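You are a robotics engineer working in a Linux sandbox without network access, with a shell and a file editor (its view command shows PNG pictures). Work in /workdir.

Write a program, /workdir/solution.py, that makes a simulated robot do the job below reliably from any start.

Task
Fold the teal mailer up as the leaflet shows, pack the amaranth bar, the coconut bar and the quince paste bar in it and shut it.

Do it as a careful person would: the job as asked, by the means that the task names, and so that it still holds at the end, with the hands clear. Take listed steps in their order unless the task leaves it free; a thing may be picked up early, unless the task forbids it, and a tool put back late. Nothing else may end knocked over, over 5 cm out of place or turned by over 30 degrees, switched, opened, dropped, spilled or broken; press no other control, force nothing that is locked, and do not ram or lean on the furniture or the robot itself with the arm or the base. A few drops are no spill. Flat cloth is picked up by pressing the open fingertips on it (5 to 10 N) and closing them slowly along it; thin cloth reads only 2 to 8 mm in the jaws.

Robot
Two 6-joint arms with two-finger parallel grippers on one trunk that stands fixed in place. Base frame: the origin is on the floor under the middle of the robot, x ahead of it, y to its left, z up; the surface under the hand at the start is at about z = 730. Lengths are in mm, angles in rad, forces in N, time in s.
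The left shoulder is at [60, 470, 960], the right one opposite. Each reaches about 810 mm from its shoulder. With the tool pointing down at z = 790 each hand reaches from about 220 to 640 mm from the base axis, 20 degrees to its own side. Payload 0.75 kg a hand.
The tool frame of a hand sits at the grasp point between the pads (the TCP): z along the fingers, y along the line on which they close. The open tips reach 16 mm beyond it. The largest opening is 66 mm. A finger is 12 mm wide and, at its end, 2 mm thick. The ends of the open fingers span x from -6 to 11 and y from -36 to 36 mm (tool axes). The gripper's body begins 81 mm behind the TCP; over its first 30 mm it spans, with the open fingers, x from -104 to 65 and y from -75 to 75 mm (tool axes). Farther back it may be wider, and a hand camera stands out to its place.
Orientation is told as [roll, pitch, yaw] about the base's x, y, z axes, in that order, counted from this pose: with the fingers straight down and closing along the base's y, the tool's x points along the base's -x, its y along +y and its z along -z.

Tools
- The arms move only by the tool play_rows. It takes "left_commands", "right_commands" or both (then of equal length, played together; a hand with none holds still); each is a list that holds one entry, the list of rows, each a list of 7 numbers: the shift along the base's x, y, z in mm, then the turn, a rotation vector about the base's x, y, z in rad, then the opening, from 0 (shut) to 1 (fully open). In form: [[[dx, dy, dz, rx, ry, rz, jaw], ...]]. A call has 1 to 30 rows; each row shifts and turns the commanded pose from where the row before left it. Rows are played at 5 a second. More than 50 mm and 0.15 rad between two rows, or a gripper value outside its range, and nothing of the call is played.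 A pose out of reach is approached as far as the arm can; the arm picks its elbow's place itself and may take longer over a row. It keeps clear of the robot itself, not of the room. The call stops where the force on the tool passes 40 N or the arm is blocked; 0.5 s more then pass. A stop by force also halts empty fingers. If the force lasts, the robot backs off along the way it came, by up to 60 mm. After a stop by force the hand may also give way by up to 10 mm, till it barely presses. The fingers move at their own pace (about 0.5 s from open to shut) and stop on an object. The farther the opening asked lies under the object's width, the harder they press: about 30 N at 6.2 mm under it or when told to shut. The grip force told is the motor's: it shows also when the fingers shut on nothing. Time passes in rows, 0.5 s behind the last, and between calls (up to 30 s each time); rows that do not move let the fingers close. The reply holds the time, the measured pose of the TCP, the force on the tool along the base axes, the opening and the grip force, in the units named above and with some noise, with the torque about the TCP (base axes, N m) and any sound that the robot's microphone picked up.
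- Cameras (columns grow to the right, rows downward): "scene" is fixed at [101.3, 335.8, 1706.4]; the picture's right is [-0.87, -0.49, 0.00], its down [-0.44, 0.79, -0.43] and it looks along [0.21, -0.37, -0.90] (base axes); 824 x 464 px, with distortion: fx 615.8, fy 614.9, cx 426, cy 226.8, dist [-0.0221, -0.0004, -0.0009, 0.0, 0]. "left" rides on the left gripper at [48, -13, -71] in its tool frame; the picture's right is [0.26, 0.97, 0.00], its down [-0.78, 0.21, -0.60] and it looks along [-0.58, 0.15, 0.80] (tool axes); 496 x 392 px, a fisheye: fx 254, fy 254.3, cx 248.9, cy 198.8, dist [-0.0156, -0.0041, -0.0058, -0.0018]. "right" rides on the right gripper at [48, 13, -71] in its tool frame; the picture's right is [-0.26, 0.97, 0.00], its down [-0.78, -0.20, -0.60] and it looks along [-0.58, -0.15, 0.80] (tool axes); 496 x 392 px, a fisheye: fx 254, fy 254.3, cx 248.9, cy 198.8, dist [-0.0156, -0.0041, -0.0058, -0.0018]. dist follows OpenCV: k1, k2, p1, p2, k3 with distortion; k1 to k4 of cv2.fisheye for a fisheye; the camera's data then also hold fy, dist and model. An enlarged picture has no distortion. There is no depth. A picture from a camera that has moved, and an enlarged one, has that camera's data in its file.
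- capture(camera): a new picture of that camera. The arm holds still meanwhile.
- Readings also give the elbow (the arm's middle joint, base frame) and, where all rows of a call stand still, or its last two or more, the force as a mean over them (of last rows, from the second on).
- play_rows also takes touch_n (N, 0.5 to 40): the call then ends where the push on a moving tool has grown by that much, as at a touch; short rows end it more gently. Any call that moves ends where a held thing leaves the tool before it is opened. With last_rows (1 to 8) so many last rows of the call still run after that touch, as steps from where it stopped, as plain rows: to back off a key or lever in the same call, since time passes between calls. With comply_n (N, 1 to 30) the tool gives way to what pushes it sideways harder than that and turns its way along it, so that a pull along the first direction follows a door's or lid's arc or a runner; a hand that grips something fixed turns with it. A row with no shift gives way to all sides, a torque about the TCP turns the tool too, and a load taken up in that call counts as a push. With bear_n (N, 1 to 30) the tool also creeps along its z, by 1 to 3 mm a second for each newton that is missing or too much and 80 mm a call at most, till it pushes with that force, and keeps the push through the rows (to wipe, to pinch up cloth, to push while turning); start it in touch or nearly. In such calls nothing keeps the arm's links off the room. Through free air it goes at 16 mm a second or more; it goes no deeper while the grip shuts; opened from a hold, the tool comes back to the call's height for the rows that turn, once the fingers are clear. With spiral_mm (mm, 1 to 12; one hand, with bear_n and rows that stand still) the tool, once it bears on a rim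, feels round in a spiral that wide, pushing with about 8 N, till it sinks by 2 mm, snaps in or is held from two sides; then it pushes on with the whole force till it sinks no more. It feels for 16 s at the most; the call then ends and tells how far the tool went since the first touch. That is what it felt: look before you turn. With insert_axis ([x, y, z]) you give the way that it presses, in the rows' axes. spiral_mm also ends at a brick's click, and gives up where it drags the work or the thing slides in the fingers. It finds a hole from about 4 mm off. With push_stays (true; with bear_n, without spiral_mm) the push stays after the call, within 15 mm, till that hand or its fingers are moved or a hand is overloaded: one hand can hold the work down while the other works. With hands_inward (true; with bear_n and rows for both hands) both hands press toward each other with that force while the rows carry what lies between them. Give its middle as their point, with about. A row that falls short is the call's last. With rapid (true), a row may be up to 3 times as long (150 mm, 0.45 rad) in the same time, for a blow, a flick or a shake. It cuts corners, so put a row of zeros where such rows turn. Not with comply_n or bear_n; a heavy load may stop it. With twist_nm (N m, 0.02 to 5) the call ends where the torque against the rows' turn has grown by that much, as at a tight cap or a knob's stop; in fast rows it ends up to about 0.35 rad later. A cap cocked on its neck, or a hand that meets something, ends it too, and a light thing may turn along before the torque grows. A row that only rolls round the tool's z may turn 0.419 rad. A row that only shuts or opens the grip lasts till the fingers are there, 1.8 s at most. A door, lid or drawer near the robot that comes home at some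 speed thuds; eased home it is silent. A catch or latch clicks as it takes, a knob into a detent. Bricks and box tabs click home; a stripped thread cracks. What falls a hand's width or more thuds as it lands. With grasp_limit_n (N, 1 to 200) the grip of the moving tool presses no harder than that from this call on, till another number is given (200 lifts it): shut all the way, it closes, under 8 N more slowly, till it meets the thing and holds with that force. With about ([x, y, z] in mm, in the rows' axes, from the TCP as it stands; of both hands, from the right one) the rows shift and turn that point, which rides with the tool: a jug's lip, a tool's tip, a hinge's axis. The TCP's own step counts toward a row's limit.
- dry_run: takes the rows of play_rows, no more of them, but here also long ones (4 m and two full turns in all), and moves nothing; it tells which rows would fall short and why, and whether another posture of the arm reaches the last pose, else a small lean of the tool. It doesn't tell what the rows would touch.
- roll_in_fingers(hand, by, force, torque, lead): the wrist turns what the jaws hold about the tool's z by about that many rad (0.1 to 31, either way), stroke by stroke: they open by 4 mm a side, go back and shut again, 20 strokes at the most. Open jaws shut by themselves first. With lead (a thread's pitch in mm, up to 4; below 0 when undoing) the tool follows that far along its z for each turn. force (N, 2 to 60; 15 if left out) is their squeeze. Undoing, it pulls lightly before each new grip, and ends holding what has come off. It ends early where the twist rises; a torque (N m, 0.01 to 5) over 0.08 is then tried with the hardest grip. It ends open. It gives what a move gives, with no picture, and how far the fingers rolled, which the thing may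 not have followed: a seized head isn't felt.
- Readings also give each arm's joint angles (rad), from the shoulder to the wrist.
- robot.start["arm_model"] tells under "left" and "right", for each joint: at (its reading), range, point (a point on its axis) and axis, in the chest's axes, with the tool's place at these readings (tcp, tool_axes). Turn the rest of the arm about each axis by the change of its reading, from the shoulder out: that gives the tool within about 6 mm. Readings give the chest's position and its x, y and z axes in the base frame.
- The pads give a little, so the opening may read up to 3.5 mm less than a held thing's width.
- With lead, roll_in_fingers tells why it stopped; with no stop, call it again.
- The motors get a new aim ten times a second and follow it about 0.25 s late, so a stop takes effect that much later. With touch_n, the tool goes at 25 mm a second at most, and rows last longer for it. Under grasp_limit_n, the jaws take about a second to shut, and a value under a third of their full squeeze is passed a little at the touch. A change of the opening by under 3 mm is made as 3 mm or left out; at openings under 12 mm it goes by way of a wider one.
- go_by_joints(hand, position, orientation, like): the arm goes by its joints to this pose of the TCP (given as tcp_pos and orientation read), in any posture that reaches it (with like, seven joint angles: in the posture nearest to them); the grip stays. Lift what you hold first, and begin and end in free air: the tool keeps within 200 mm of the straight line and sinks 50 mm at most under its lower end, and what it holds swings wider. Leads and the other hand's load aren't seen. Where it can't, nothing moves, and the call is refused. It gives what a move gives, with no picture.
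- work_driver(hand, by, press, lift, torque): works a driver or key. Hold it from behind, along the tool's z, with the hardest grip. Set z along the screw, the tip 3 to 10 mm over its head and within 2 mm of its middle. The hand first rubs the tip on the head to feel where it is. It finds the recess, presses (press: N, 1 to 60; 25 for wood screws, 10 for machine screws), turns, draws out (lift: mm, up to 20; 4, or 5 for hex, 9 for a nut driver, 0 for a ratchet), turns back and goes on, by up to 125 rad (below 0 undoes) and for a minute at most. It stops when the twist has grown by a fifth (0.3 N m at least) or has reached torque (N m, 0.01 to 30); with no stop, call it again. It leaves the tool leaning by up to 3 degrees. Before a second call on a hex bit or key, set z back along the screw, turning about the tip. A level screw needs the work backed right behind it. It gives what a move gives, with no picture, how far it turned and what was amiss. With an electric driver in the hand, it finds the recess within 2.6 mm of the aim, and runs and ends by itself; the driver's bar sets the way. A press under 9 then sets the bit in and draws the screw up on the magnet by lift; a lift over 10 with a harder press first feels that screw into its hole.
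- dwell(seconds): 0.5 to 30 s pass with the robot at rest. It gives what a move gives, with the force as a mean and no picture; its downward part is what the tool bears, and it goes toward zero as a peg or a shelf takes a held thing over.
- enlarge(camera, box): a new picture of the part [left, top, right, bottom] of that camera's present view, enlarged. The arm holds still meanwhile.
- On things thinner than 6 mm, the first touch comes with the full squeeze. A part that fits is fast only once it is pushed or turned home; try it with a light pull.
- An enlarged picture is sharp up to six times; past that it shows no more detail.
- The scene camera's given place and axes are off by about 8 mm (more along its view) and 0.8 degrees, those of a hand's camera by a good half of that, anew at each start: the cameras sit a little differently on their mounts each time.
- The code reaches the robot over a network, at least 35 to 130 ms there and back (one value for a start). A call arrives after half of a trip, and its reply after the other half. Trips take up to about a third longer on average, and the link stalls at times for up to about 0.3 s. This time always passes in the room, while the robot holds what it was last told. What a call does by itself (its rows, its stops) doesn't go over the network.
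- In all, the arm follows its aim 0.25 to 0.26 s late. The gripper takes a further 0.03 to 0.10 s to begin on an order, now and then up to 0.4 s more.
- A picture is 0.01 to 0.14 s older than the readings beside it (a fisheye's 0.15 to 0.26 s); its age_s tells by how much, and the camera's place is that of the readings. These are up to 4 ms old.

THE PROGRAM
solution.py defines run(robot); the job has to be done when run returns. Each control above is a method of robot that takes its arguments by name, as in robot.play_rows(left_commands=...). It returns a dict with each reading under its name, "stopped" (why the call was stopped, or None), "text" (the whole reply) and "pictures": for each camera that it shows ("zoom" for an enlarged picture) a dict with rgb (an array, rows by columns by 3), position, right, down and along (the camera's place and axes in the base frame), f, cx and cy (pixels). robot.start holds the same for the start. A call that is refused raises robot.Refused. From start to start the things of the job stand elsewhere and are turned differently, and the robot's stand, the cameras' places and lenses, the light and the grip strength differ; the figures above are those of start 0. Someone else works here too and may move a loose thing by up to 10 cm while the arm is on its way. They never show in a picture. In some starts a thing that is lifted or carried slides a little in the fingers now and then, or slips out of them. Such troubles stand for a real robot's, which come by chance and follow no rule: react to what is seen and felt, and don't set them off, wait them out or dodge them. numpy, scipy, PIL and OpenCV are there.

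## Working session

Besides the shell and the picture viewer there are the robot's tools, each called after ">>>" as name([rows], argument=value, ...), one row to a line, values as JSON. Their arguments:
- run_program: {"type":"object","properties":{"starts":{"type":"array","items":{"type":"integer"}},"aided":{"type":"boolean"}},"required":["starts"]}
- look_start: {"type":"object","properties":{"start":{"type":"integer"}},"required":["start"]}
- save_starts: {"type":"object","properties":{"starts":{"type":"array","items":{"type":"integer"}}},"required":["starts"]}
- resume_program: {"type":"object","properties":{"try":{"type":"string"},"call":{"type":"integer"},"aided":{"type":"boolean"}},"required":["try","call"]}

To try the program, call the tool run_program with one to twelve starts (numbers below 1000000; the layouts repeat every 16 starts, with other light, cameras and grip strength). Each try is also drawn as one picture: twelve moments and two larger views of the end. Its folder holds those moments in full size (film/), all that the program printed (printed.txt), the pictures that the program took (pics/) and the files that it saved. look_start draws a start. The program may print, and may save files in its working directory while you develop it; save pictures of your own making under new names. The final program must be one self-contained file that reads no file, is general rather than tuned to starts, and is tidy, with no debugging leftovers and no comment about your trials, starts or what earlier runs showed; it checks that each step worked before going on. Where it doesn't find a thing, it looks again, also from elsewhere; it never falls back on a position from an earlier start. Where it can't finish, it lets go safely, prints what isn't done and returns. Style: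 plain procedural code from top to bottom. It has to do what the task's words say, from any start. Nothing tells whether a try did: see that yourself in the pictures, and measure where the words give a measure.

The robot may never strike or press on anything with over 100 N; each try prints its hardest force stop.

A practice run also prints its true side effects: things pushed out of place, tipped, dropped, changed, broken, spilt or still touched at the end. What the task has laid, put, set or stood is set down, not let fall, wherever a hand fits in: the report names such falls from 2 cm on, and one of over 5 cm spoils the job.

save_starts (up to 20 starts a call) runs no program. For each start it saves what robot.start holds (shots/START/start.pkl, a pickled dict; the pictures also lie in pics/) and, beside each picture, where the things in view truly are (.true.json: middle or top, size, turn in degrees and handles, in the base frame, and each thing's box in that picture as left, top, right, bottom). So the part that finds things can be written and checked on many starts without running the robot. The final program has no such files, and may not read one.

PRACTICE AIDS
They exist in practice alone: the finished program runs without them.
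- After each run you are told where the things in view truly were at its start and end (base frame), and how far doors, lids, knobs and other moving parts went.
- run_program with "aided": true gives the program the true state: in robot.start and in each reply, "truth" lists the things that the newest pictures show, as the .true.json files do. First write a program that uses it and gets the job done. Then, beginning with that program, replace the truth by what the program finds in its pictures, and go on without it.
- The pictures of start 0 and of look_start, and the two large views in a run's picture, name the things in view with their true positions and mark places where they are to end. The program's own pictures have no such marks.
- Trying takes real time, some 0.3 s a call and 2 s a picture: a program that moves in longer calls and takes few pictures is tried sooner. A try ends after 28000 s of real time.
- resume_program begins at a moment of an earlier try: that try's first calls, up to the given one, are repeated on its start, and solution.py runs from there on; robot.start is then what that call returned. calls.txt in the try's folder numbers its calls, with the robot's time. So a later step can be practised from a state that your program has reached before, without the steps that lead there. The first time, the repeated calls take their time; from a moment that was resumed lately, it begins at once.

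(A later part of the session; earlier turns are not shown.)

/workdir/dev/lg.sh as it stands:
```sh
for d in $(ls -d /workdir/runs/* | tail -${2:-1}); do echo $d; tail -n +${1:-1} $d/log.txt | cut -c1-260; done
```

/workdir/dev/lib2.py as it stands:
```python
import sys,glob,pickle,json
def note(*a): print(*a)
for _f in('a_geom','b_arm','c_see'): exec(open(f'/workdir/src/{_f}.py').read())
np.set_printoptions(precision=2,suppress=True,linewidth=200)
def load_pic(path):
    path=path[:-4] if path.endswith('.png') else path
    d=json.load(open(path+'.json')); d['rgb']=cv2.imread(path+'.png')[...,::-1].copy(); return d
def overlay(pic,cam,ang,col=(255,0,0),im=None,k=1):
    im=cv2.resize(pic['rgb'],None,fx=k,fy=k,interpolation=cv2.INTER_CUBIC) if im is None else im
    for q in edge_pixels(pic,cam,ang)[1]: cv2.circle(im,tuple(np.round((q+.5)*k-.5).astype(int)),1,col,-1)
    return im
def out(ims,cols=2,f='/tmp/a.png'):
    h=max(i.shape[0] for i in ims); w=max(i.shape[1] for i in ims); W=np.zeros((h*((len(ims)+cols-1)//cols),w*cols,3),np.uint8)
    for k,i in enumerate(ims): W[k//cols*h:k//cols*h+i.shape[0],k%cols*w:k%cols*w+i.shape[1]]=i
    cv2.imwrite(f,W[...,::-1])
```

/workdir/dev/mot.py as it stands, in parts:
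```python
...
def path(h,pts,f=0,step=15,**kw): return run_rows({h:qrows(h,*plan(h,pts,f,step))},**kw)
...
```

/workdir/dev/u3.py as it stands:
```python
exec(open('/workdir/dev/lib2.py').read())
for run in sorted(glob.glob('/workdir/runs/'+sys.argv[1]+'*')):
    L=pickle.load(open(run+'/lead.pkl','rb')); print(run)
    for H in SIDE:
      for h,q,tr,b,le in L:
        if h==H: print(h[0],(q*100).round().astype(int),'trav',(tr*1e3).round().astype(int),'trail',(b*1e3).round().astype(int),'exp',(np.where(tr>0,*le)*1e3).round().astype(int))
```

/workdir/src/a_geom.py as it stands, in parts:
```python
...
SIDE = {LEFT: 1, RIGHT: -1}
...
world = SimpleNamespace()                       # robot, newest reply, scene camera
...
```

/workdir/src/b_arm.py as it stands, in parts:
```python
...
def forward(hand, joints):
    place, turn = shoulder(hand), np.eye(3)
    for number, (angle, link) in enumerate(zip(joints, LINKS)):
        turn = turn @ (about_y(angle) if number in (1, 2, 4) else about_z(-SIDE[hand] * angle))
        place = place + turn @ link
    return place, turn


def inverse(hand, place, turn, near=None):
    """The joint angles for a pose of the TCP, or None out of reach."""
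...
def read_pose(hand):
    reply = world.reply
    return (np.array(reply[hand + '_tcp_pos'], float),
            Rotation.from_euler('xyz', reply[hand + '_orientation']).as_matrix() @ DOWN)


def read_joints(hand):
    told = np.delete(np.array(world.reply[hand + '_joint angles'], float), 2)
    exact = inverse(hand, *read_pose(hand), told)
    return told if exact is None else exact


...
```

>>> run_program(starts=[6,15], aided=true)

```text
start 6: the program ran to its end; ended at 70 s after 48 calls; force stops 0; side effects: gift box lid is still touched; picture: runs/019_start6/film.png
truly, at the start (base frame, mm): teal mailer middle [335.0, -59.0, 731.0], turned -71.0 degrees; amaranth bar middle [461.0, 186.0, 738.0], turned 88.0 degrees; teal mailer inside top [339.0, -57.0, 733.0], turned -71.0 degrees; coconut bar middle [308.0, 216.0, 738.0], turned -100.0 degrees; quince paste bar middle [589.0, 168.0, 738.0], turned 136.0 degrees; teal mailer right outer wall middle [372.0, -166.0, 731.0], turned to -0.0 degrees (shut 90.0, open 0.0); teal mailer front wall middle [259.0, -85.0, 731.0], turned to 0.0 degrees (shut 90.0, open 0.0); teal mailer right front ear middle [294.0, -181.0, 731.0], turned to -0.0 degrees (shut 90.0, open 0.0); teal mailer right wall top middle [383.0, -197.0, 731.0], turned to -0.0 degrees (shut 90.0, open 0.0); teal mailer back wall middle [412.0, -32.0, 731.0], turned to -0.0 degrees (shut 90.0, open 0.0); teal mailer right back ear middle [444.0, -130.0, 731.0], turned to 0.0 degrees (shut 90.0, open 0.0); teal mailer right inner wall middle [393.0, -227.0, 731.0], turned to -0.0 degrees (shut 90.0, open 0.0); teal mailer left outer wall middle [299.0, 48.0, 731.0], turned to -0.0 degrees (shut 90.0, open 0.0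); teal mailer left front ear middle [227.0, 12.0, 731.0], turned to -0.0 degrees (shut 90.0, open 0.0); teal mailer left back ear middle [377.0, 64.0, 731.0], turned to 0.0 degrees (shut 90.0, open 0.0); teal mailer lid middle [487.0, -6.0, 731.0], turned to -0.0 degrees (shut 90.0, open 0.0)
truly, at the end (base frame, mm): teal mailer middle [305.0, -60.0, 732.0], turned -89.0 degrees; amaranth bar middle [461.0, 186.0, 738.0], turned 88.0 degrees; teal mailer inside top [309.0, -60.0, 733.0], turned -89.0 degrees; coconut bar middle [308.0, 216.0, 738.0], turned -100.0 degrees; quince paste bar middle [589.0, 168.0, 738.0], turned 136.0 degrees; teal mailer lid middle [465.0, -58.0, 731.0], turned to 0.0 degrees (shut 90.0, open 0.0); teal mailer back wall middle [386.0, -59.0, 732.0], turned to -0.0 degrees (shut 90.0, open 0.0); teal mailer tuck flap middle [541.0, -58.0, 731.0], turned to 0.0 degrees (shut 90.0, open 0.0); teal mailer left lid wing middle [465.0, 35.0, 732.0], turned to 0.0 degrees (shut 90.0, open 0.0); teal mailer right lid wing middle [467.0, -152.0, 731.0], turned to 0.0 degrees (shut 90.0, open 0.0); teal mailer left back ear middle [383.0, 43.0, 732.0], turned to 0.0 degrees (shut 90.0, open 0.0); teal mailer right back ear middle [386.0, -162.0, 732.0], turned to 0.0 degrees (shut 90.0, open 0.0); teal mailer left outer wall middle [304.0, 53.0, 732.0], turned to 0.0 degrees (shut 90.0, open 0.0); teal mailer right outer wall middle [306.0, -173.0, 732.0], turned to 0.0 degrees (shut 90.0, open 0.0); teal mailer left wall top middle [303.0, 86.0, 732.0], turned to -0.0 degrees (shut 90.0, open 0.0); teal mailer right wall top middle [307.0, -206.0, 732.0], turned to -0.0 degrees (shut 90.0, open 0.0)
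truly, parts that move: teal mailer right outer wall turns from 90 (shut) to 0 (open) degrees: -0 at the start, -0 to -0 on the way, 0 at the end; teal mailer front wall turns from 90 (shut) to 0 (open) degrees: 0 at the start, 0 to 0 on the way, 0 at the end; teal mailer right front ear turns from 90 (shut) to 0 (open) degrees: -0 at the start, -0 to -0 on the way, 0 at the end; teal mailer right wall top turns from 90 (shut) to 0 (open) degrees: -0 at the start, -0.1 to -0 on the way, -0 at the end; teal mailer back wall turns from 90 (shut) to 0 (open) degrees: -0 at the start, -0 to -0 on the way, -0 at the end; teal mailer right back ear turns from 90 (shut) to 0 (open) degrees: 0 at the start, 0 to 0 on the way, 0 at the end; teal mailer right inner wall turns from 90 (shut) to 0 (open) degrees: -0 at the start, -0 to 0.1 on the way, 0 at the end; teal mailer left outer wall turns from 90 (shut) to 0 (open) degrees: -0 at the start, -0 to -0 on the way, 0 at the end

start 15: the program ran to its end; ended at 82 s after 56 calls; force stops 0; side effects: gift box lid is still touched; picture: runs/019_start15/film.png
truly, at the start (base frame, mm): teal mailer middle [295.0, -44.0, 731.0], turned -120.0 degrees; amaranth bar middle [446.0, 205.0, 738.0], turned -85.0 degrees; teal mailer inside top [299.0, -46.0, 733.0], turned -120.0 degrees; coconut bar middle [249.0, 225.0, 738.0], turned -98.0 degrees; quince paste bar middle [563.0, 185.0, 738.0], turned 134.0 degrees; teal mailer front wall middle [225.0, -5.0, 731.0], turned to 0.0 degrees (shut 90.0, open 0.0); teal mailer back wall middle [366.0, -85.0, 731.0], turned to -0.0 degrees (shut 90.0, open 0.0); teal mailer left outer wall middle [351.0, 54.0, 731.0], turned to -0.0 degrees (shut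 90.0, open 0.0); teal mailer left inner wall middle [383.0, 110.0, 731.0], turned to -0.0 degrees (shut 90.0, open 0.0); teal mailer left front ear middle [277.0, 84.0, 731.0], turned to -0.0 degrees (shut 90.0, open 0.0); teal mailer right outer wall middle [239.0, -143.0, 731.0], turned to -0.0 degrees (shut 90.0, open 0.0); teal mailer left back ear middle [415.0, 5.0, 731.0], turned to 0.0 degrees (shut 90.0, open 0.0); teal mailer right front ear middle [175.0, -94.0, 731.0], turned to -0.0 degrees (shut 90.0, open 0.0); teal mailer left wall top middle [368.0, 82.0, 731.0], turned to -0.0 degrees (shut 90.0, open 0.0); teal mailer right back ear middle [314.0, -173.0, 731.0], turned to 0.0 degrees (shut 90.0, open 0.0); teal mailer right wall top middle [223.0, -171.0, 731.0], turned to -0.0 degrees (shut 90.0, open 0.0)
truly, at the end (base frame, mm): teal mailer middle [314.0, -67.0, 732.0], turned -90.0 degrees; amaranth bar middle [446.0, 205.0, 738.0], turned -85.0 degrees; teal mailer inside top [318.0, -67.0, 733.0], turned -90.0 degrees; coconut bar middle [249.0, 225.0, 738.0], turned -98.0 degrees; quince paste bar middle [563.0, 185.0, 738.0], turned 134.0 degrees; teal mailer lid middle [475.0, -66.0, 731.0], turned to 0.0 degrees (shut 90.0, open 0.0); teal mailer back wall middle [396.0, -67.0, 731.0], turned to -0.0 degrees (shut 90.0, open 0.0); teal mailer tuck flap middle [551.0, -66.0, 731.0], turned to 0.0 degrees (shut 90.0, open 0.0); teal mailer left lid wing middle [475.0, 27.0, 732.0], turned to 0.0 degrees (shut 90.0, open 0.0); teal mailer right lid wing middle [475.0, -160.0, 732.0], turned to 0.0 degrees (shut 90.0, open 0.0); teal mailer left back ear middle [394.0, 36.0, 732.0], turned to 0.0 degrees (shut 90.0, open 0.0); teal mailer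 right back ear middle [394.0, -169.0, 732.0], turned to 0.0 degrees (shut 90.0, open 0.0); mailer leaflet middle [724.0, -13.0, 863.0], turned -91.0 degrees; teal mailer left outer wall middle [314.0, 46.0, 732.0], turned to 0.0 degrees (shut 90.0, open 0.0); teal mailer right outer wall middle [315.0, -180.0, 732.0], turned to 0.0 degrees (shut 90.0, open 0.0); teal mailer left wall top middle [314.0, 79.0, 732.0], turned to -0.0 degrees (shut 90.0, open 0.0)
truly, parts that move: teal mailer front wall turns from 90 (shut) to 0 (open) degrees: 0 at the start, 0 to 0 on the way, 0 at the end; teal mailer back wall turns from 90 (shut) to 0 (open) degrees: -0 at the start, -0 to -0 on the way, -0 at the end; teal mailer left outer wall turns from 90 (shut) to 0 (open) degrees: -0 at the start, -0 to -0 on the way, 0 at the end; teal mailer left inner wall turns from 90 (shut) to 0 (open) degrees: -0 at the start, -0 to 0.1 on the way, 0 at the end; teal mailer left front ear turns from 90 (shut) to 0 (open) degrees: -0 at the start, -0 to -0 on the way, 0 at the end; teal mailer right outer wall turns from 90 (shut) to 0 (open) degrees: -0 at the start, -0 to -0 on the way, 0 at the end; teal mailer left back ear turns from 90 (shut) to 0 (open) degrees: 0 at the start, 0 to 0 on the way, 0 at the end; teal mailer right front ear turns from 90 (shut) to 0 (open) degrees: -0 at the start, -0 to -0 on the way, 0 at the end
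```

```bash
sh /workdir/dev/lg.sh 10 2; cd /workdir; python3 dev/u3.py 019
```

```text
/workdir/runs/019_start15
CUT None []
   dragged l tip [-135.   -61.2    2.3] plan [-135.   -61.2    2.3] F [-2.2  6.7  7.6] w 0.0
   way end [-143.3  -67.6    0. ]
   dragged r tip [-121.8  227.1    2.6] plan [-121.8  227.1    2.6] F [11.1 -4.8  3.2] w 0.0
   way end [-108.3  225.9    0. ]
[24 t=40] aimed 1 1 | est [310. -65.] -90.0  | true [292.0, -66.0] -97.0 0 
[26 t=40] dragged | est [292.7 -66.7] -97.5  | true [292.0, -66.0] -97.0 0 
CUT None []
   dragged l tip [-183.9   -9.3    1.9] plan [-183.9   -9.3    1.9] F [3.  7.9 9.6] w 0.0
   way end [-180.4   -6.3    0. ]
   dragged r tip [-48.2 257.    3.3] plan [-48.2 257.    3.3] F [ 9.2 -9.5  3.1] w 0.0
   way end [-34.8 250.9   0. ]
[32 t=50] aimed 1 1 | est [310. -65.] -90.0  | true [298.0, -62.0] -92.0 0 
[34 t=50] dragged | est [298.8 -62.9] -92.1  | true [298.0, -62.0] -92.0 0 
   dragged l tip [-167.2   14.6    1.7] plan [-178.    -0.     1.5] F [-5.5 -5.4  7.5] w 0.0
   way end [-176.2    4.9    0. ]
   dragged r tip [178.9  32.6   2.3] plan [178.    0.    1.5] F [ 3.1 -4.8  6.7] w 0.0
   way end [179.6  17.7   0. ]
[40 t=61] aimed 1 1 | est [310. -65.] -90.0  | true [315.0, -66.0] -89.0 0 
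[42 t=61] dragged | est [315.5 -66.7] -89.6  | true [315.0, -66.0] -89.0 0 
CHECKPOINT c1 after call 42 clock 60.9
   hold l tip [  1.9 151.6   1.3] plan [  0.  150.   -3.5] F [-7.9 -6.4  6.4] w 0.0
look right 61 [1.  0.6 1. ] moved [-1.   0.3  1.2] offset [0. 0. 0.]
   table r tip [ 18.2 274.6   1.2] plan [ 20.  273.9  -5. ] F [  5.9 -11.    7.1] w 0.0
   in r tip [ 23.  265.4   1.6] plan [ 20.  257.9  -1.8] F [-3.9 12.1  1.9] w 0.0
   up r tip [ 22.5 231.5  30.5] plan [ 20.  234.4  42.3] F [-4.3  7.3 -2.8] w 0.0
[54 t=80] carried (236) | est [315.1 -67.6] -90.4  | true [314.0, -67.0] -90.0 0 
[56 t=82] released (252) | est [315.1 -67.6] -90.4  | true [314.0, -67.0] -90.0 0 
/workdir/runs/019_start6
   dragged l tip [-165.8   38.9    2.6] plan [-178.     0.     1.5] F [-6.1 -4.4  6.6] w 0.0
   way end [-174.7   28.1    0. ]
   dragged r tip [161.  -88.9   2.5] plan [178.   -0.    1.5] F [2.3 8.3 9.4] w 0.0
   way end [162.3 -86.5   0. ]
[24 t=40] aimed 1 1 | est [310. -65.] -90.0  | true [314.0, -62.0] -88.0 0 
[26 t=40] dragged | est [318.8 -64.9] -88.2  | true [314.0, -62.0] -88.0 0 
   dragged l tip [-178.6   -1.9    2.7] plan [-178.    -0.     1.5] F [2.1 6.4 7.2] w 0.0
   way end [-178.1   -3.     0. ]
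   dragged r tip [175.3 -12.1   2.2] plan [178.   -0.    1.5] F [1.2 7.9 6.9] w 0.0
   way end [177.7 -14.5   0. ]
[32 t=49] aimed 1 1 | est [310. -65.] -90.0  | true [306.0, -60.0] -89.0 0 
[34 t=49] dragged | est [309.9 -62.6] -89.2  | true [306.0, -60.0] -89.0 0 
CHECKPOINT c1 after call 34 clock 48.7
   hold l tip [  4.7 151.5   2.3] plan [  0.  150.   -3.5] F [-0.  -1.1  1.7] w 0.0
look right 40 [1.1 0.7 1.6] moved [ 0.5 -0.2  0. ] offset [0. 0. 0.]
   table r tip [ 18.7 276.4   0.9] plan [ 20.  273.9  -5. ] F [  7.2 -12.1   8.2] w 0.0
   in r tip [ 23.7 264.9   1. ] plan [ 20.  257.9  -2.1] F [-5.2 13.   0.8] w 0.0
   up r tip [ 22.4 231.5  31.4] plan [ 20.  234.4  42.3] F [-5.   8.  -2.1] w 0.0
[46 t=68] carried (276) | est [309.3 -62.8] -89.6  | true [305.0, -60.0] -89.0 0 
[48 t=70] released (292) | est [309.3 -62.8] -89.6  | true [305.0, -60.0] -89.0 0 
/workdir/runs/019_start15
l [ 90  53 138  18  96  82] trav [ 280  461 -425  178 -339  198] trail [  3  -9  -9   8 -14   2] exp [  4   0 -15   6  -7   6]
l [ 97  57 161  56  47 -43] trav [   64    25   236   383  -502 -1257] trail [  3  -6   4   9  -7 -12] exp [  3  -6   6   7 -12  -6]
l [ 87  62 141  31  76 129] trav [ -98   51 -198 -245  296 1718] trail [ -3  -3 -19  -1   8   7] exp [ -3  -6 -11  -2   3   2]
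l [ 62   4 180   0 130  62] trav [-249 -574  382 -314  550 -663] trail [ -5 -39   6  -6   5  -7] exp [ -3 -43   2  -2   6  -8]
l [ 72  55 174  40  64 -19] trav [ 103  526  -68  398 -662 -808] trail [  5  -2 -17   6  -4  -3] exp [  3  -3 -15   7  -7  -7]
l [ 85  44 196  41  51 -10] trav [ -6   0 -15   4  -5   0] trail [ -4 -18  -8   3  -4  -5] exp [ -4 -40 -16   6  -5  -4]
l [ 86  42 201  42  49 -10] trav [ 10 -13  17  38 -48 -35] trail [  4 -40   1  -3  -7   7] exp [  4 -40   7   6  -5  -4]
l [ 87 101  89  17  78 137] trav [    8   589 -1085  -197   257  1418] trail [  3  -3 -22  -9   3  11] exp [  4  -2 -12  -8   5  11]
l [ 87 108  88  18  72 136] trav [  0  63 -15   6 -61  -9] trail [  3  -4 -15  -7  -6   6] exp [ -4  -3 -19  -1  -7   4]
r [ 76  31 174  25  85  62] trav [ 286  347 -187  245 -430  140] trail [  3   1 -18   7  -5  -1] exp [  4   0 -15   6  -7   6]
r [ 82  37 195  87  42 -87] trav [   66    61   214   619  -429 -1493] trail [ 3 -3  1 -2 -8  5] exp [ 3  1  3  7 -5 -7]
r [ 72  42 176  44  66 102] trav [-102   42 -194 -430  238 1903] trail [ -3  -5 -11  -1   2   6] exp [ -3  -2 -18  -5   3   5]
r [ 47  -6 192   0 128  47] trav [-250 -481  165 -440  620 -548] trail [ -5 -33   7  -5   4  -7] exp [ -3 -43   4  -2   3   1]
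r [ 51  71 143  35  80 -42] trav [  39  783 -483  347 -483 -898] trail [  4   1 -17   5 -12  -7] exp [  3  -1 -12   1  -7  -4]
r [ 59  91 105  29  95 -26] trav [ -29 -203  366   52 -172  -96] trail [ -3 -51   1   6  -4  -4] exp [ -4 -35   5   4 -10  -6]
r [ 64  21 239  64  35 -65] trav [   9 -874 1660  391 -755 -484] trail [ -2 -33   5   5  -5  -6] exp [  4 -44   2   5  -6  -4]
r [ 47  -7 193   2 126  45] trav [-128 -285 -393 -500  839 1001] trail [  2 -30 -18  -8   9  13] exp [ -3 -36 -16  -3   4   2]
r [ 53 107  77  35  96 141] trav [   67  1141 -1150   331  -294   964] trail [  2 -11 -12   5  -8   4] exp [  5   2 -17   3  -4  10]
r [ 54 113  79  36  89 138] trav [ -2  49  18  17 -75 -34] trail [ -2 -13  11   2 -17  -3] exp [-1 -6  5  5 -7 -4]
r [ 54 113  79  36  89 138] trav [  0  -7   6  -2 -10   0] trail [ -5 -37  -8  -7   1  -4] exp [ -1 -37   9  -7 -14  -3]
/workdir/runs/019_start6
l [ 90  59 129  18 100  83] trav [ 277  516 -516  174 -305  202] trail [  3  -7 -13   6 -10  -2] exp [  4   0 -15   6  -7   6]
l [ 96  61 153  53  50 -40] trav [   62    16   244   351  -504 -1231] trail [ 6 -5  0 -4 -9  6] exp [ 3 -5  5  6 -9 -7]
l [ 87  67 132  30  80 131] trav [ -91   57 -213 -235  297 1718] trail [ -3  -7 -14  -1   3   4] exp [ -2  -5 -15  -6   2   4]
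l [ 62   4 180   0 130  62] trav [-250 -628  483 -297  505 -687] trail [ -4 -29  -2  -3  11  -5] exp [ -3 -44   1  -3   2   1]
l [ 96  41 203  29  46   0] trav [ 343  386  222  291 -840 -626] trail [ 2  1  0 11 -5 -9] exp [ 5 -3 -1  0 -6 -3]
l [ 89  44 197  31  50  -9] trav [ -5   8   7   2 -21 -16] trail [ -5  -4   5   7  -9 -10] exp [-5  0  0  8 -6 -7]
l [ 91  99  95   6  75 140] trav [   24   559 -1032  -238   207  1476] trail [  3  -8 -16   0   1   4] exp [  3   0 -15   0   8   0]
l [ 91 105  94   7  69 139] trav [  0  57  -6   6 -65  -5] trail [  2 -10 -11   4 -10  -2] exp [ -5  -6 -16   7 -10  -8]
r [ 72  31 174  26  86  57] trav [ 247  344 -183  260 -424   96] trail [  1  -2 -12  10  -9  -1] exp [  4   0 -15   6  -7   6]
r [ 78  37 196  88  44 -92] trav [   61    57   224   630  -420 -1502] trail [ 2 -1  2 11 -4 -9] exp [ 2 -1  5  9 -9 -7]
r [ 69  42 176  46  67  98] trav [ -98   49 -201 -424  238 1896] trail [ -2  -1 -15  -1  -1   4] exp [ -4  -1 -14  -1   4   0]
r [ 47  -6 192   0 128  47] trav [-212 -478  156 -458  603 -501] trail [ -6 -32   3  -6   7  -7] exp [ -3 -42   3  -1   0  -7]
r [ 49  41 201  50  58 -56] trav [    9   483    92   494  -691 -1036] trail [  4   1   5  14  -9 -18] exp [ 1  2  3  9 -5 -7]
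r [ 56  27 229  60  45 -61] trav [-26  34 -42  31 -14 -49] trail [ -3   2 -16   0  -2   2] exp [ -5   1 -13  13  -8 -15]
r [ 46  -6 192   3 130  49] trav [-118 -293 -394 -523  832 1043] trail [ -3 -34 -15  -4   3   2] exp [ -4 -35 -15  -7   4   3]
r [ 54 107  76  36 100 146] trav [   77  1134 -1148   333  -302   969] trail [  5  -4 -21   1  -5  10] exp [  2   2 -15   5  -8   2]
r [ 54 114  76  37  94 144] trav [  4  61  -6  12 -60 -18] trail [  4  -6 -10  -2  -4   6] exp [  4  -2 -19   3  -6  -4]
r [ 54 114  76  37  94 144] trav [ 0 -4  9 -5  2 10] trail [  3 -39  -6   1   8   2] exp [ -2 -37   2  -6   5  11]
```

```bash
cd /workdir; cat > dev/u4.py <<'E'
exec(open('/workdir/dev/lib2.py').read())
import os
KP=np.array([240,265,227,60,80,20.])
def heights(h,q):
    p,R=forward(h,q); e=300*np.cos(q[1])-60*np.sin(q[1]); w=(p-200*R[:,2])[2]
    return np.array([e,w,p[2],100*R[2,0]])
def grads(h,q): return np.array([(heights(h,q+d)-heights(h,q-d))/2e-4 for d in np.eye(6)*1e-4])/1000
D=[]
for run in sorted(glob.glob('/workdir/runs/0*')):
    n=int(run.split('/')[-1][:3])
    if n>=19 and os.path.exists(run+'/lead.pkl'):
        for h,q,tr,b,le in pickle.load(open(run+'/lead.pkl','rb')): D.append((run[-10:]+h[0],grads(h,q),tr,b))
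    if 11<=n<=15:
      L=pickle.load(open(run+'/log.pkl','rb'))
      for h in SIDE:
        prev=None
        for cmd,r in L:
            world.reply=r; q=read_joints(h); qc=inverse(h,*cmd[h],q); z=read_pose(h)[0][2]
            if qc is None: continue
            if prev is not None and z>790 and np.abs(qc-q).max()<.08 and np.abs(q-prev).max()>.01: D.append(('s3'+h[0],grads(h,q),q-prev,qc-q))
            prev=q
G=np.array([d[1] for d in D]); T=np.array([d[2] for d in D]); B=np.array([d[3] for d in D]); ok=np.abs(T)>.04
def model(x):
    sag=G@x[:4]/KP
    return sag+np.sign(T)*(x[4:10]+x[10]*np.abs(sag))+x[11:17]
o=least_squares(lambda x:np.r_[((model(x)-B)*ok).ravel()*1e3/3,x[11:17]*1e3/2],np.r_[5,5,5,0,[.005]*6,0,[0]*6],loss='soft_l1'); x=o.x
print(len(D),x[:4],x[4:10]*1e3,x[10],x[11:]*1e3)
r=(B-model(x))*1e3
for j in range(6): print(j,ok[:,j].sum(),r[ok[:,j],j].std().round(1))
for k in sorted(set(d[0] for d in D)):
    m=np.array([d[0]==k for d in D]); print(k,[(round(np.mean(r[m&ok[:,j]&(T[:,j]>0),j]),1),round(np.mean(r[m&ok[:,j]&(T[:,j]<0),j]),1)) for j in(1,2)])
E
python3 dev/u4.py 2>&1 | sed 's/np.float64//g'
```

```text
89 [10.04  3.03  2.22 -0.19] [ 3.45 17.34  7.78  4.56  4.91  5.76] 0.22176042493213077 [-0.23 -6.61  0.98  0.93 -0.85 -0.15]
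0 59 1.9
1 71 7.0
2 68 4.5
3 74 5.0
4 82 4.4
5 75 5.8
019_start6l [((-1.6), (6.8)), ((-4.6), (1.3))]
019_start6r [((0.7), (1.1)), ((-0.5), (-1.1))]
19_start15l [((0.6), (-2.8)), ((1.2), (-1.3))]
19_start15r [((-1.3), (2.0)), ((-0.8), (-0.2))]
s3l [((3.4), (4.1)), ((2.2), (-0.2))]
s3r [((-0.4), (-0.1)), ((0.3), (0.1))]
```

```bash
cd /workdir; ls; ls src dev; wc -l src/*.py dev/harness.py; cat src/a_geom.py
```

```text
__pycache__
dev
geo.py
pics
runs
shots
show.py
solution.py
src
start0
dev:
base.py
cal_all.pkl
e1.py
e10.py
e2.py
e3.py
e4.py
e5.py
e6.py
e7.py
e8.py
e9.py
exp.py
f1.py
f2.py
hand.py
harness.py
kin.py
lay.py
lg.sh
lib.py
lib2.py
mk.sh
model.py
mont.py
mot.py
mot2.py
p1.py
p2.py
pl.py
rect.png
rect.py
rect2.py
t1.py
t10.py
t11.py
t2.py
t3.py
t4.py
t5.py
t6.py
t7.py
t8.py
t9.py
u1.py
u2.py
u3.py
u4.py

src:
a_geom.py
b_arm.py
c_see.py
d_track.py
e_drag.py
  151 src/a_geom.py
  229 src/b_arm.py
  191 src/c_see.py
  194 src/d_track.py
   79 src/e_drag.py
   51 dev/harness.py
  895 total
import time
from types import SimpleNamespace

import cv2
import numpy as np
from scipy.optimize import least_squares
from scipy.spatial.transform import Rotation

LEFT, RIGHT = 'left', 'right'
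SIDE = {LEFT: 1, RIGHT: -1}
UP = np.array([0., 0., 1.])

world = SimpleNamespace()                       # robot, newest reply, scene camera
box = SimpleNamespace()                         # the mailer's place and crease angles
arms = {hand: SimpleNamespace() for hand in SIDE}


class GiveUp(Exception):
    """A step can't be finished."""


# ---------------------------------------------------------------- geometry

def unit(v):
    return np.asarray(v, float) / np.linalg.norm(v)


def turn_by(vector):
    return cv2.Rodrigues(np.asarray(vector, float))[0]


def turn_of(matrix):
    return Rotation.from_matrix(matrix).as_rotvec()


def about_y(angle):
    c, s = np.cos(angle), np.sin(angle)
    return np.array([[c, 0, s], [0, 1, 0], [-s, 0, c]])


def about_z(angle):
    c, s = np.cos(angle), np.sin(angle)
    return np.array([[c, -s, 0], [s, c, 0], [0, 0, 1]])


def heading(matrix):
    return np.arctan2(matrix[1, 0], matrix[0, 0])


def inside(polygon, points):
    a, b = polygon[None], np.roll(polygon, -1, 0)[None]
    x, y = points[:, :1], points[:, 1:2]
    cut = a[..., 0] + (b[..., 0] - a[..., 0]) * (y - a[..., 1]) / (b[..., 1] - a[..., 1] + 1e-9)
    return (((a[..., 1] > y) != (b[..., 1] > y)) & (x < cut)).sum(1) % 2 == 1


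# ---------------------------------------------------------------- the mailer
# The mailer's frame lies in the middle of its floor: x to the right wall, y to the lid, z up.

HALF_CARD = 1.5


def mailer_panels():
    """Each panel's parent, a point on its crease, the crease's direction and its flat outline."""
    def mirrored(half):
        return half + [(-x, y) for x, y in half[::-1]]

    table = {
        'floor': (None, (0, 0), (0, 0), mirrored([(83.3, -51.5), (83.3, 51.5)])),
        'front': ('floor', (0, -51.5), (-1, 0), mirrored(
            [(1, -99.2), (6, -100.8), (9.4, -104.4), (11.2, -110.1), (80.3, -110.1), (80.3, -51.5)])),
        'back': ('floor', (0, 51.5), (1, 0), mirrored([(80.3, 51.5), (80.3, 110.6)])),
        'lid': ('back', (0, 110.6), (1, 0), mirrored([(72.6, 110.6), (72.6, 210)])),
        'tuck': ('lid', (0, 210), (1, 0), mirrored(
            [(67.5, 210), (67.5, 241.4), (65.9, 249.3), (61, 256.6), (54.2, 261.2), (45.7, 262.9)]))}
    for hand, side in SIDE.items():
        for name, parent, crease, outline in (
                ('outer', 'floor', 83.3,
                 [(83.3, -51.6), (89, -53), (142.4, -53), (142.4, 53), (89, 53), (83.3, 51.6)]),
                ('top', hand + ' outer', 142.4, [(142.4, -48.7), (149.2, -48.4), (149.2, 48.4), (142.4, 48.7)]),
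                ('inner', hand + ' top', 149.2, [(149.2, -48.4), (205.6, -45.5), (205.6, 45.5), (149.2, 48.4)]),
                ('front ear', 'front', 79.9,
                 [(79.9, -108), (101.8, -106.8), (127, -92.4), (127, -59), (122.8, -54.7), (79.9, -54.7)]),
                ('back ear', 'back', 79.9,
                 [(79.9, 54.7), (122.8, 54.7), (127, 59), (127, 92.4), (101.8, 106.8), (79.9, 108)]),
                ('wing', 'lid', 72.1,
                 [(72.1, 113.4), (80, 114.4), (85.8, 116.7), (96.6, 123.6), (105.8, 132.6), (114, 143),
                  (121.9, 155.6), (121.9, 186), (72.1, 204.2)])):
            table[f'{hand} {name}'] = (parent, (-side * crease, 0), (0, side),
                                       [(-side * x, y) for x, y in outline][::-side])
    return {name: SimpleNamespace(parent=parent, pivot=np.array([*pivot, 0.]), axis=np.array([*axis, 0.]),
                                  outline=np.array(outline, float))
            for name, (parent, pivot, axis, outline) in table.items()}


PANELS = mailer_panels()


def panel_frames(angles):
    """Turn and shift that bring each panel from the flat blank to its folded place."""
    frames = {None: (np.eye(3), np.zeros(3))}
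    for name, panel in PANELS.items():
        fold = turn_by(panel.axis * np.radians(angles.get(name, 0)))
        turn, shift = frames[panel.parent]
        frames[name] = (turn @ fold, turn @ (panel.pivot - fold @ panel.pivot) + shift)
    del frames[None]
    return frames


def cut_edges():
    """Points along the blank's outline: their panel's number, place and outward direction."""
    found = []
    for number, panel in enumerate(PANELS.values()):
        for a, b in zip(panel.outline, np.roll(panel.outline, -1, 0)):
            count = int(np.linalg.norm(b - a) / 4.5)
            along = unit(b - a)
            found += [(number, *(a + (b - a) * (i + .5) / count), 0, along[1], -along[0], 0) for i in range(count)]
    found = np.array(found)
    free = ~np.any([inside(panel.outline, found[:, 1:3] + .8 * found[:, 4:6]) for panel in PANELS.values()], 0)
    return found[free, 0].astype(int), found[free, 1:4], found[free, 4:7]


EDGE_PANEL, EDGE_POINT, EDGE_OUT = cut_edges()


def at(x, y, z):
    """A point of the mailer's frame in the base frame."""
    return box.centre + box.turn @ [x, y, z]


def in_box(point):
    return (point - box.centre) @ box.turn


def on_panel(name, point, angles=None):
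    """Where a point of the flat blank is now, or would be with some crease angles changed."""
    turn, shift = panel_frames({**box.angles, **(angles or {})})[name]
    return at(*(turn @ np.asarray(point, float) + shift))


def leaning(lean, toward, spin):
    """Fingers down, the camera on the side `spin`, the wrist leant to the side `toward` (degrees)."""
    side = np.radians(toward)
    return (turn_by(np.radians(lean) * np.array([-np.sin(side), np.cos(side), 0]))
            @ about_z(np.radians(spin)) @ np.diag([1., -1, -1]))


def tool(lean, toward, spin):
    """The same in the mailer's frame."""
    return box.turn @ leaning(lean, toward, spin)
```

```bash
cd /workdir; cat src/b_arm.py
```

```text
# ---------------------------------------------------------------- the arms

DOWN = np.diag([-1., 1., -1.])                  # the tool's axes at orientation zero
TIP = np.array([3.5, 0, 17.3])                  # between the fingers' ends, in the tool frame
OPENING = 66.
LINKS = np.array([(0, 0, 0), (60, 0, 300), (0, 0, 0), (0, 0, 300), (0, 0, 0), (0, 0, 200.)])
LEADS = np.array([[4, 0, 4, 6, 3, 6], [-3, -41, -15, -3, -7, -5]]) * 1e-3   # how far rising and falling joints trail
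ERROR_SPREAD = np.array([.02, .02, .02, .04, .04, .04, 4, 4, 3, 1.5, 1.5, 1.5])


def shoulder(hand):
    return np.array([60., 470 * SIDE[hand], 960])


def forward(hand, joints):
    place, turn = shoulder(hand), np.eye(3)
    for number, (angle, link) in enumerate(zip(joints, LINKS)):
        turn = turn @ (about_y(angle) if number in (1, 2, 4) else about_z(-SIDE[hand] * angle))
        place = place + turn @ link
    return place, turn


def inverse(hand, place, turn, near=None):
    """The joint angles for a pose of the TCP, or None out of reach."""
    side, upper, bend = SIDE[hand], np.hypot(60, 300), np.arctan2(60, 300)
    wrist = place - 200 * turn[:, 2] - shoulder(hand)
    span = np.linalg.norm(wrist)
    if span > upper + 299.5:
        return None
    swing = np.arctan2(wrist[1], wrist[0])
    lift = (np.arctan2(np.hypot(*wrist[:2]), wrist[2]) - bend
            - np.arccos(np.clip((upper ** 2 + span ** 2 - 300 ** 2) / (2 * upper * span), -1, 1)))
    elbow = np.pi + bend - np.arccos(np.clip((upper ** 2 + 300 ** 2 - span ** 2) / (600 * upper), -1, 1))
    rest = (about_z(swing) @ about_y(lift + elbow)).T @ turn
    postures = [np.array([-side * swing, lift, elbow, -side * np.arctan2(g * rest[1, 2], g * rest[0, 2]),
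                          g * np.arccos(np.clip(rest[2, 2], -1, 1)),
                          -side * np.arctan2(g * rest[2, 1], -g * rest[2, 0])]) for g in (1, -1)]
    return postures[0] if near is None else min(postures, key=lambda q: np.abs(q - near)[3:5].sum())


def read_pose(hand):
    reply = world.reply
    return (np.array(reply[hand + '_tcp_pos'], float),
            Rotation.from_euler('xyz', reply[hand + '_orientation']).as_matrix() @ DOWN)


def read_joints(hand):
    told = np.delete(np.array(world.reply[hand + '_joint angles'], float), 2)
    exact = inverse(hand, *read_pose(hand), told)
    return told if exact is None else exact


def tip_at(hand, joints, errors=None):
    """The fingertips' true pose at these readings, given the arm's measured errors."""
    errors = arms[hand].errors if errors is None else errors
    place, turn = forward(hand, joints + errors[:6])
    return place + errors[6:9] + turn @ (errors[9:] + TIP), turn


def tip_pose(hand, joints=None):
    place, turn = tip_at(hand, read_joints(hand) if joints is None else joints)
    return place + arms[hand].offset, turn


def joints_for(hand, tip, turn, near=None):
    arm = arms[hand]
    joints = inverse(hand, tip - arm.offset - arm.errors[6:9] - turn @ (arm.errors[9:] + TIP), turn, near)
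    if joints is None or inverse(hand, *forward(hand, joints - arm.errors[:6])) is None:
        raise GiveUp(f'a place is out of the {hand} arm\'s reach')
    return joints - arm.errors[:6]


def trail(hand):
    """How far the commanded joints are ahead of the read ones."""
    joints = read_joints(hand)
    commanded = inverse(hand, *arms[hand].command, joints)
    return arms[hand].lead if commanded is None else commanded - joints


def anchor(hand):
    """Plan on from where the arm has really got to."""
    arm = arms[hand]
    arm.joints, arm.lead = read_joints(hand), trail(hand)
    arm.travelled = np.zeros(6)


def rows_through(hand, postures):
    """Rows through (joints, jaw) pairs, with each joint's command led by its friction and sag."""
    arm, rows = arms[hand], []
    moved_at = arm.joints
    for joints, jaw in postures:
        change = joints - moved_at
        moves = np.abs(change) > .0012
        arm.lead = np.where(moves, np.where(change > 0, *arm.leads), arm.lead)
        arm.travelled = np.where(moves, change + arm.travelled * (change * arm.travelled > 0), arm.travelled)
        moved_at = np.where(moves, joints, moved_at)
        place, turn = forward(hand, joints + arm.lead)
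        shift, twist = place - arm.command[0], turn_of(turn @ arm.command[1].T)
        count = int(max(np.linalg.norm(shift) / 48, np.linalg.norm(twist) / .145)) + 1
        rows += [[*map(float, shift / count), *map(float, twist / count), float(jaw)]] * count
        arm.command, arm.joints, arm.jaw = (place, turn), joints, jaw
    return rows


def rows_along(hand, path, step):
    """Rows along straight pieces to each (tip, turn, jaw), from the planned pose; None keeps a value."""
    arm, postures = arms[hand], []
    joints, jaw = arm.joints, arm.jaw
    tip, turn = tip_pose(hand, joints)
    for next_tip, next_turn, next_jaw in path:
        arm.turn = arm.turn if next_turn is None else next_turn
        next_jaw = jaw if next_jaw is None else next_jaw
        twist = turn_of(arm.turn @ turn.T)
        count = int(max(np.linalg.norm(next_tip - tip), 130 * np.linalg.norm(twist)) / step) + 1
        for part in np.arange(1, count + 1) / count:
            joints = joints_for(hand, tip + (next_tip - tip) * part, turn_by(twist * part) @ turn, joints)
            postures.append((joints, jaw + (next_jaw - jaw) * part))
        tip, turn, jaw = next_tip, arm.turn, next_jaw
    return rows_through(hand, postures)


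def command_outright(hand, joints):
    """Go to these joint angles; after it the commanded pose is known, whatever it was before."""
    arm = arms[hand]
    arm.command = forward(hand, joints)
    world.reply = world.robot.go_by_joints(
        hand=hand, position=arm.command[0].tolist(), like=np.insert(joints, 2, 0).tolist(),
        orientation=Rotation.from_matrix(arm.command[1] @ DOWN).as_euler('xyz').tolist())
    anchor(hand)


def resync(hand):
    """In free air, after a call that has changed the commanded pose by itself."""
    command_outright(hand, read_joints(hand) + arms[hand].leads.mean(0))


def play(rows, **options):
    """Play the rows of one hand or both. False if they were cut short."""
    length = max(map(len, rows.values()))
    rows = {hand: part + [[0.] * 6 + part[-1][6:]] * (length - len(part)) for hand, part in rows.items()}
    for first in range(0, length, 30):
        reply = world.reply = world.robot.play_rows(
            **{hand + '_commands': [part[first:first + 30]] for hand, part in rows.items()}, **options)
        if reply['stopped'] or 'out of reach' in reply['text']:
            note('CUT', reply['stopped'], [l for l in reply['text'].split('\n') if not l.startswith(('left', 'right', 'chest', 'clock'))])
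            for hand in rows:
                arms[hand].command = read_pose(hand)
                anchor(hand)
            return False
    return True


def follow(hand, path, step=10, **options):
    return play({hand: rows_along(hand, path, step)}, **options)


def move(hand, *tips, turn=None, jaw=None, step=10, **options):
    return follow(hand, [(tip, turn, jaw) for tip in tips], step, **options)


def learn_leads(hand):
    """After a move through free air: how far each joint has trailed in the direction that it went."""
    arm, behind = arms[hand], trail(hand)
    LEADLOG.append((hand, arm.joints, arm.travelled, behind, arm.leads.copy()))
    rising = arm.travelled > 0
    miss = np.clip(behind - np.where(rising, *arm.leads), -.012, .012) * (np.abs(arm.travelled) > .015)
    arm.leads = arm.leads + miss * np.where([rising, ~rising], .7, .3)
    anchor(hand)


def place_tip(hand, tip, turn=None, jaw=None, tries=2, step=15):
    """Straight through free air, and once more if the tip isn't there."""
    for _ in range(tries):
        anchor(hand)
        move(hand, tip, turn=turn, jaw=jaw, step=step)
        learn_leads(hand)
        if np.linalg.norm(tip_pose(hand)[0] - tip) < 1:
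            break


def rows_by_joints(hand, tip, turn, jaw):
    arm = arms[hand]
    anchor(hand)
    start, goal = arm.joints, joints_for(hand, tip, turn)
    count = int(max(np.linalg.norm(tip - tip_pose(hand)[0]) / 40, np.abs(goal - start).max() / .13)) + 1
    arm.turn = turn
    return rows_through(hand, [(start + (goal - start) * (i + 1) / count, arm.jaw if jaw is None else jaw)
                               for i in range(count)])


def travel(hand, tip, turn, jaw=None):
    """A long way through free air, straight in the joints."""
    travel_both({hand: (tip, turn, jaw)})


def travel_both(goals):
    play({hand: rows_by_joints(hand, *goal) for hand, goal in goals.items()})
    for hand in goals:
        learn_leads(hand)


def touch_down(hand, point, depth):
    """Lower the tip at this point till it is planned `depth` under what it meets; the height met."""
    aim = point[2] - depth
    for _ in range(6):
        move(hand, np.array([*point[:2], aim]), step=4)
        height = tip_pose(hand)[0][2]
        if height - aim > depth - .8:
            break
        aim = min(aim - 1.2, height - depth - .5)
    return height


def lift(hand, height, step=20):
    anchor(hand)
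    move(hand, tip_pose(hand)[0] + height * UP, step=step)


def draw_back(hand, length, step=20):
    """Leave along the fingers' own line."""
    anchor(hand)
    tip, turn = tip_pose(hand)
    move(hand, tip - length * turn[:, 2], step=step)


def wait(seconds):
    world.reply = world.robot.dwell(seconds=seconds)
```

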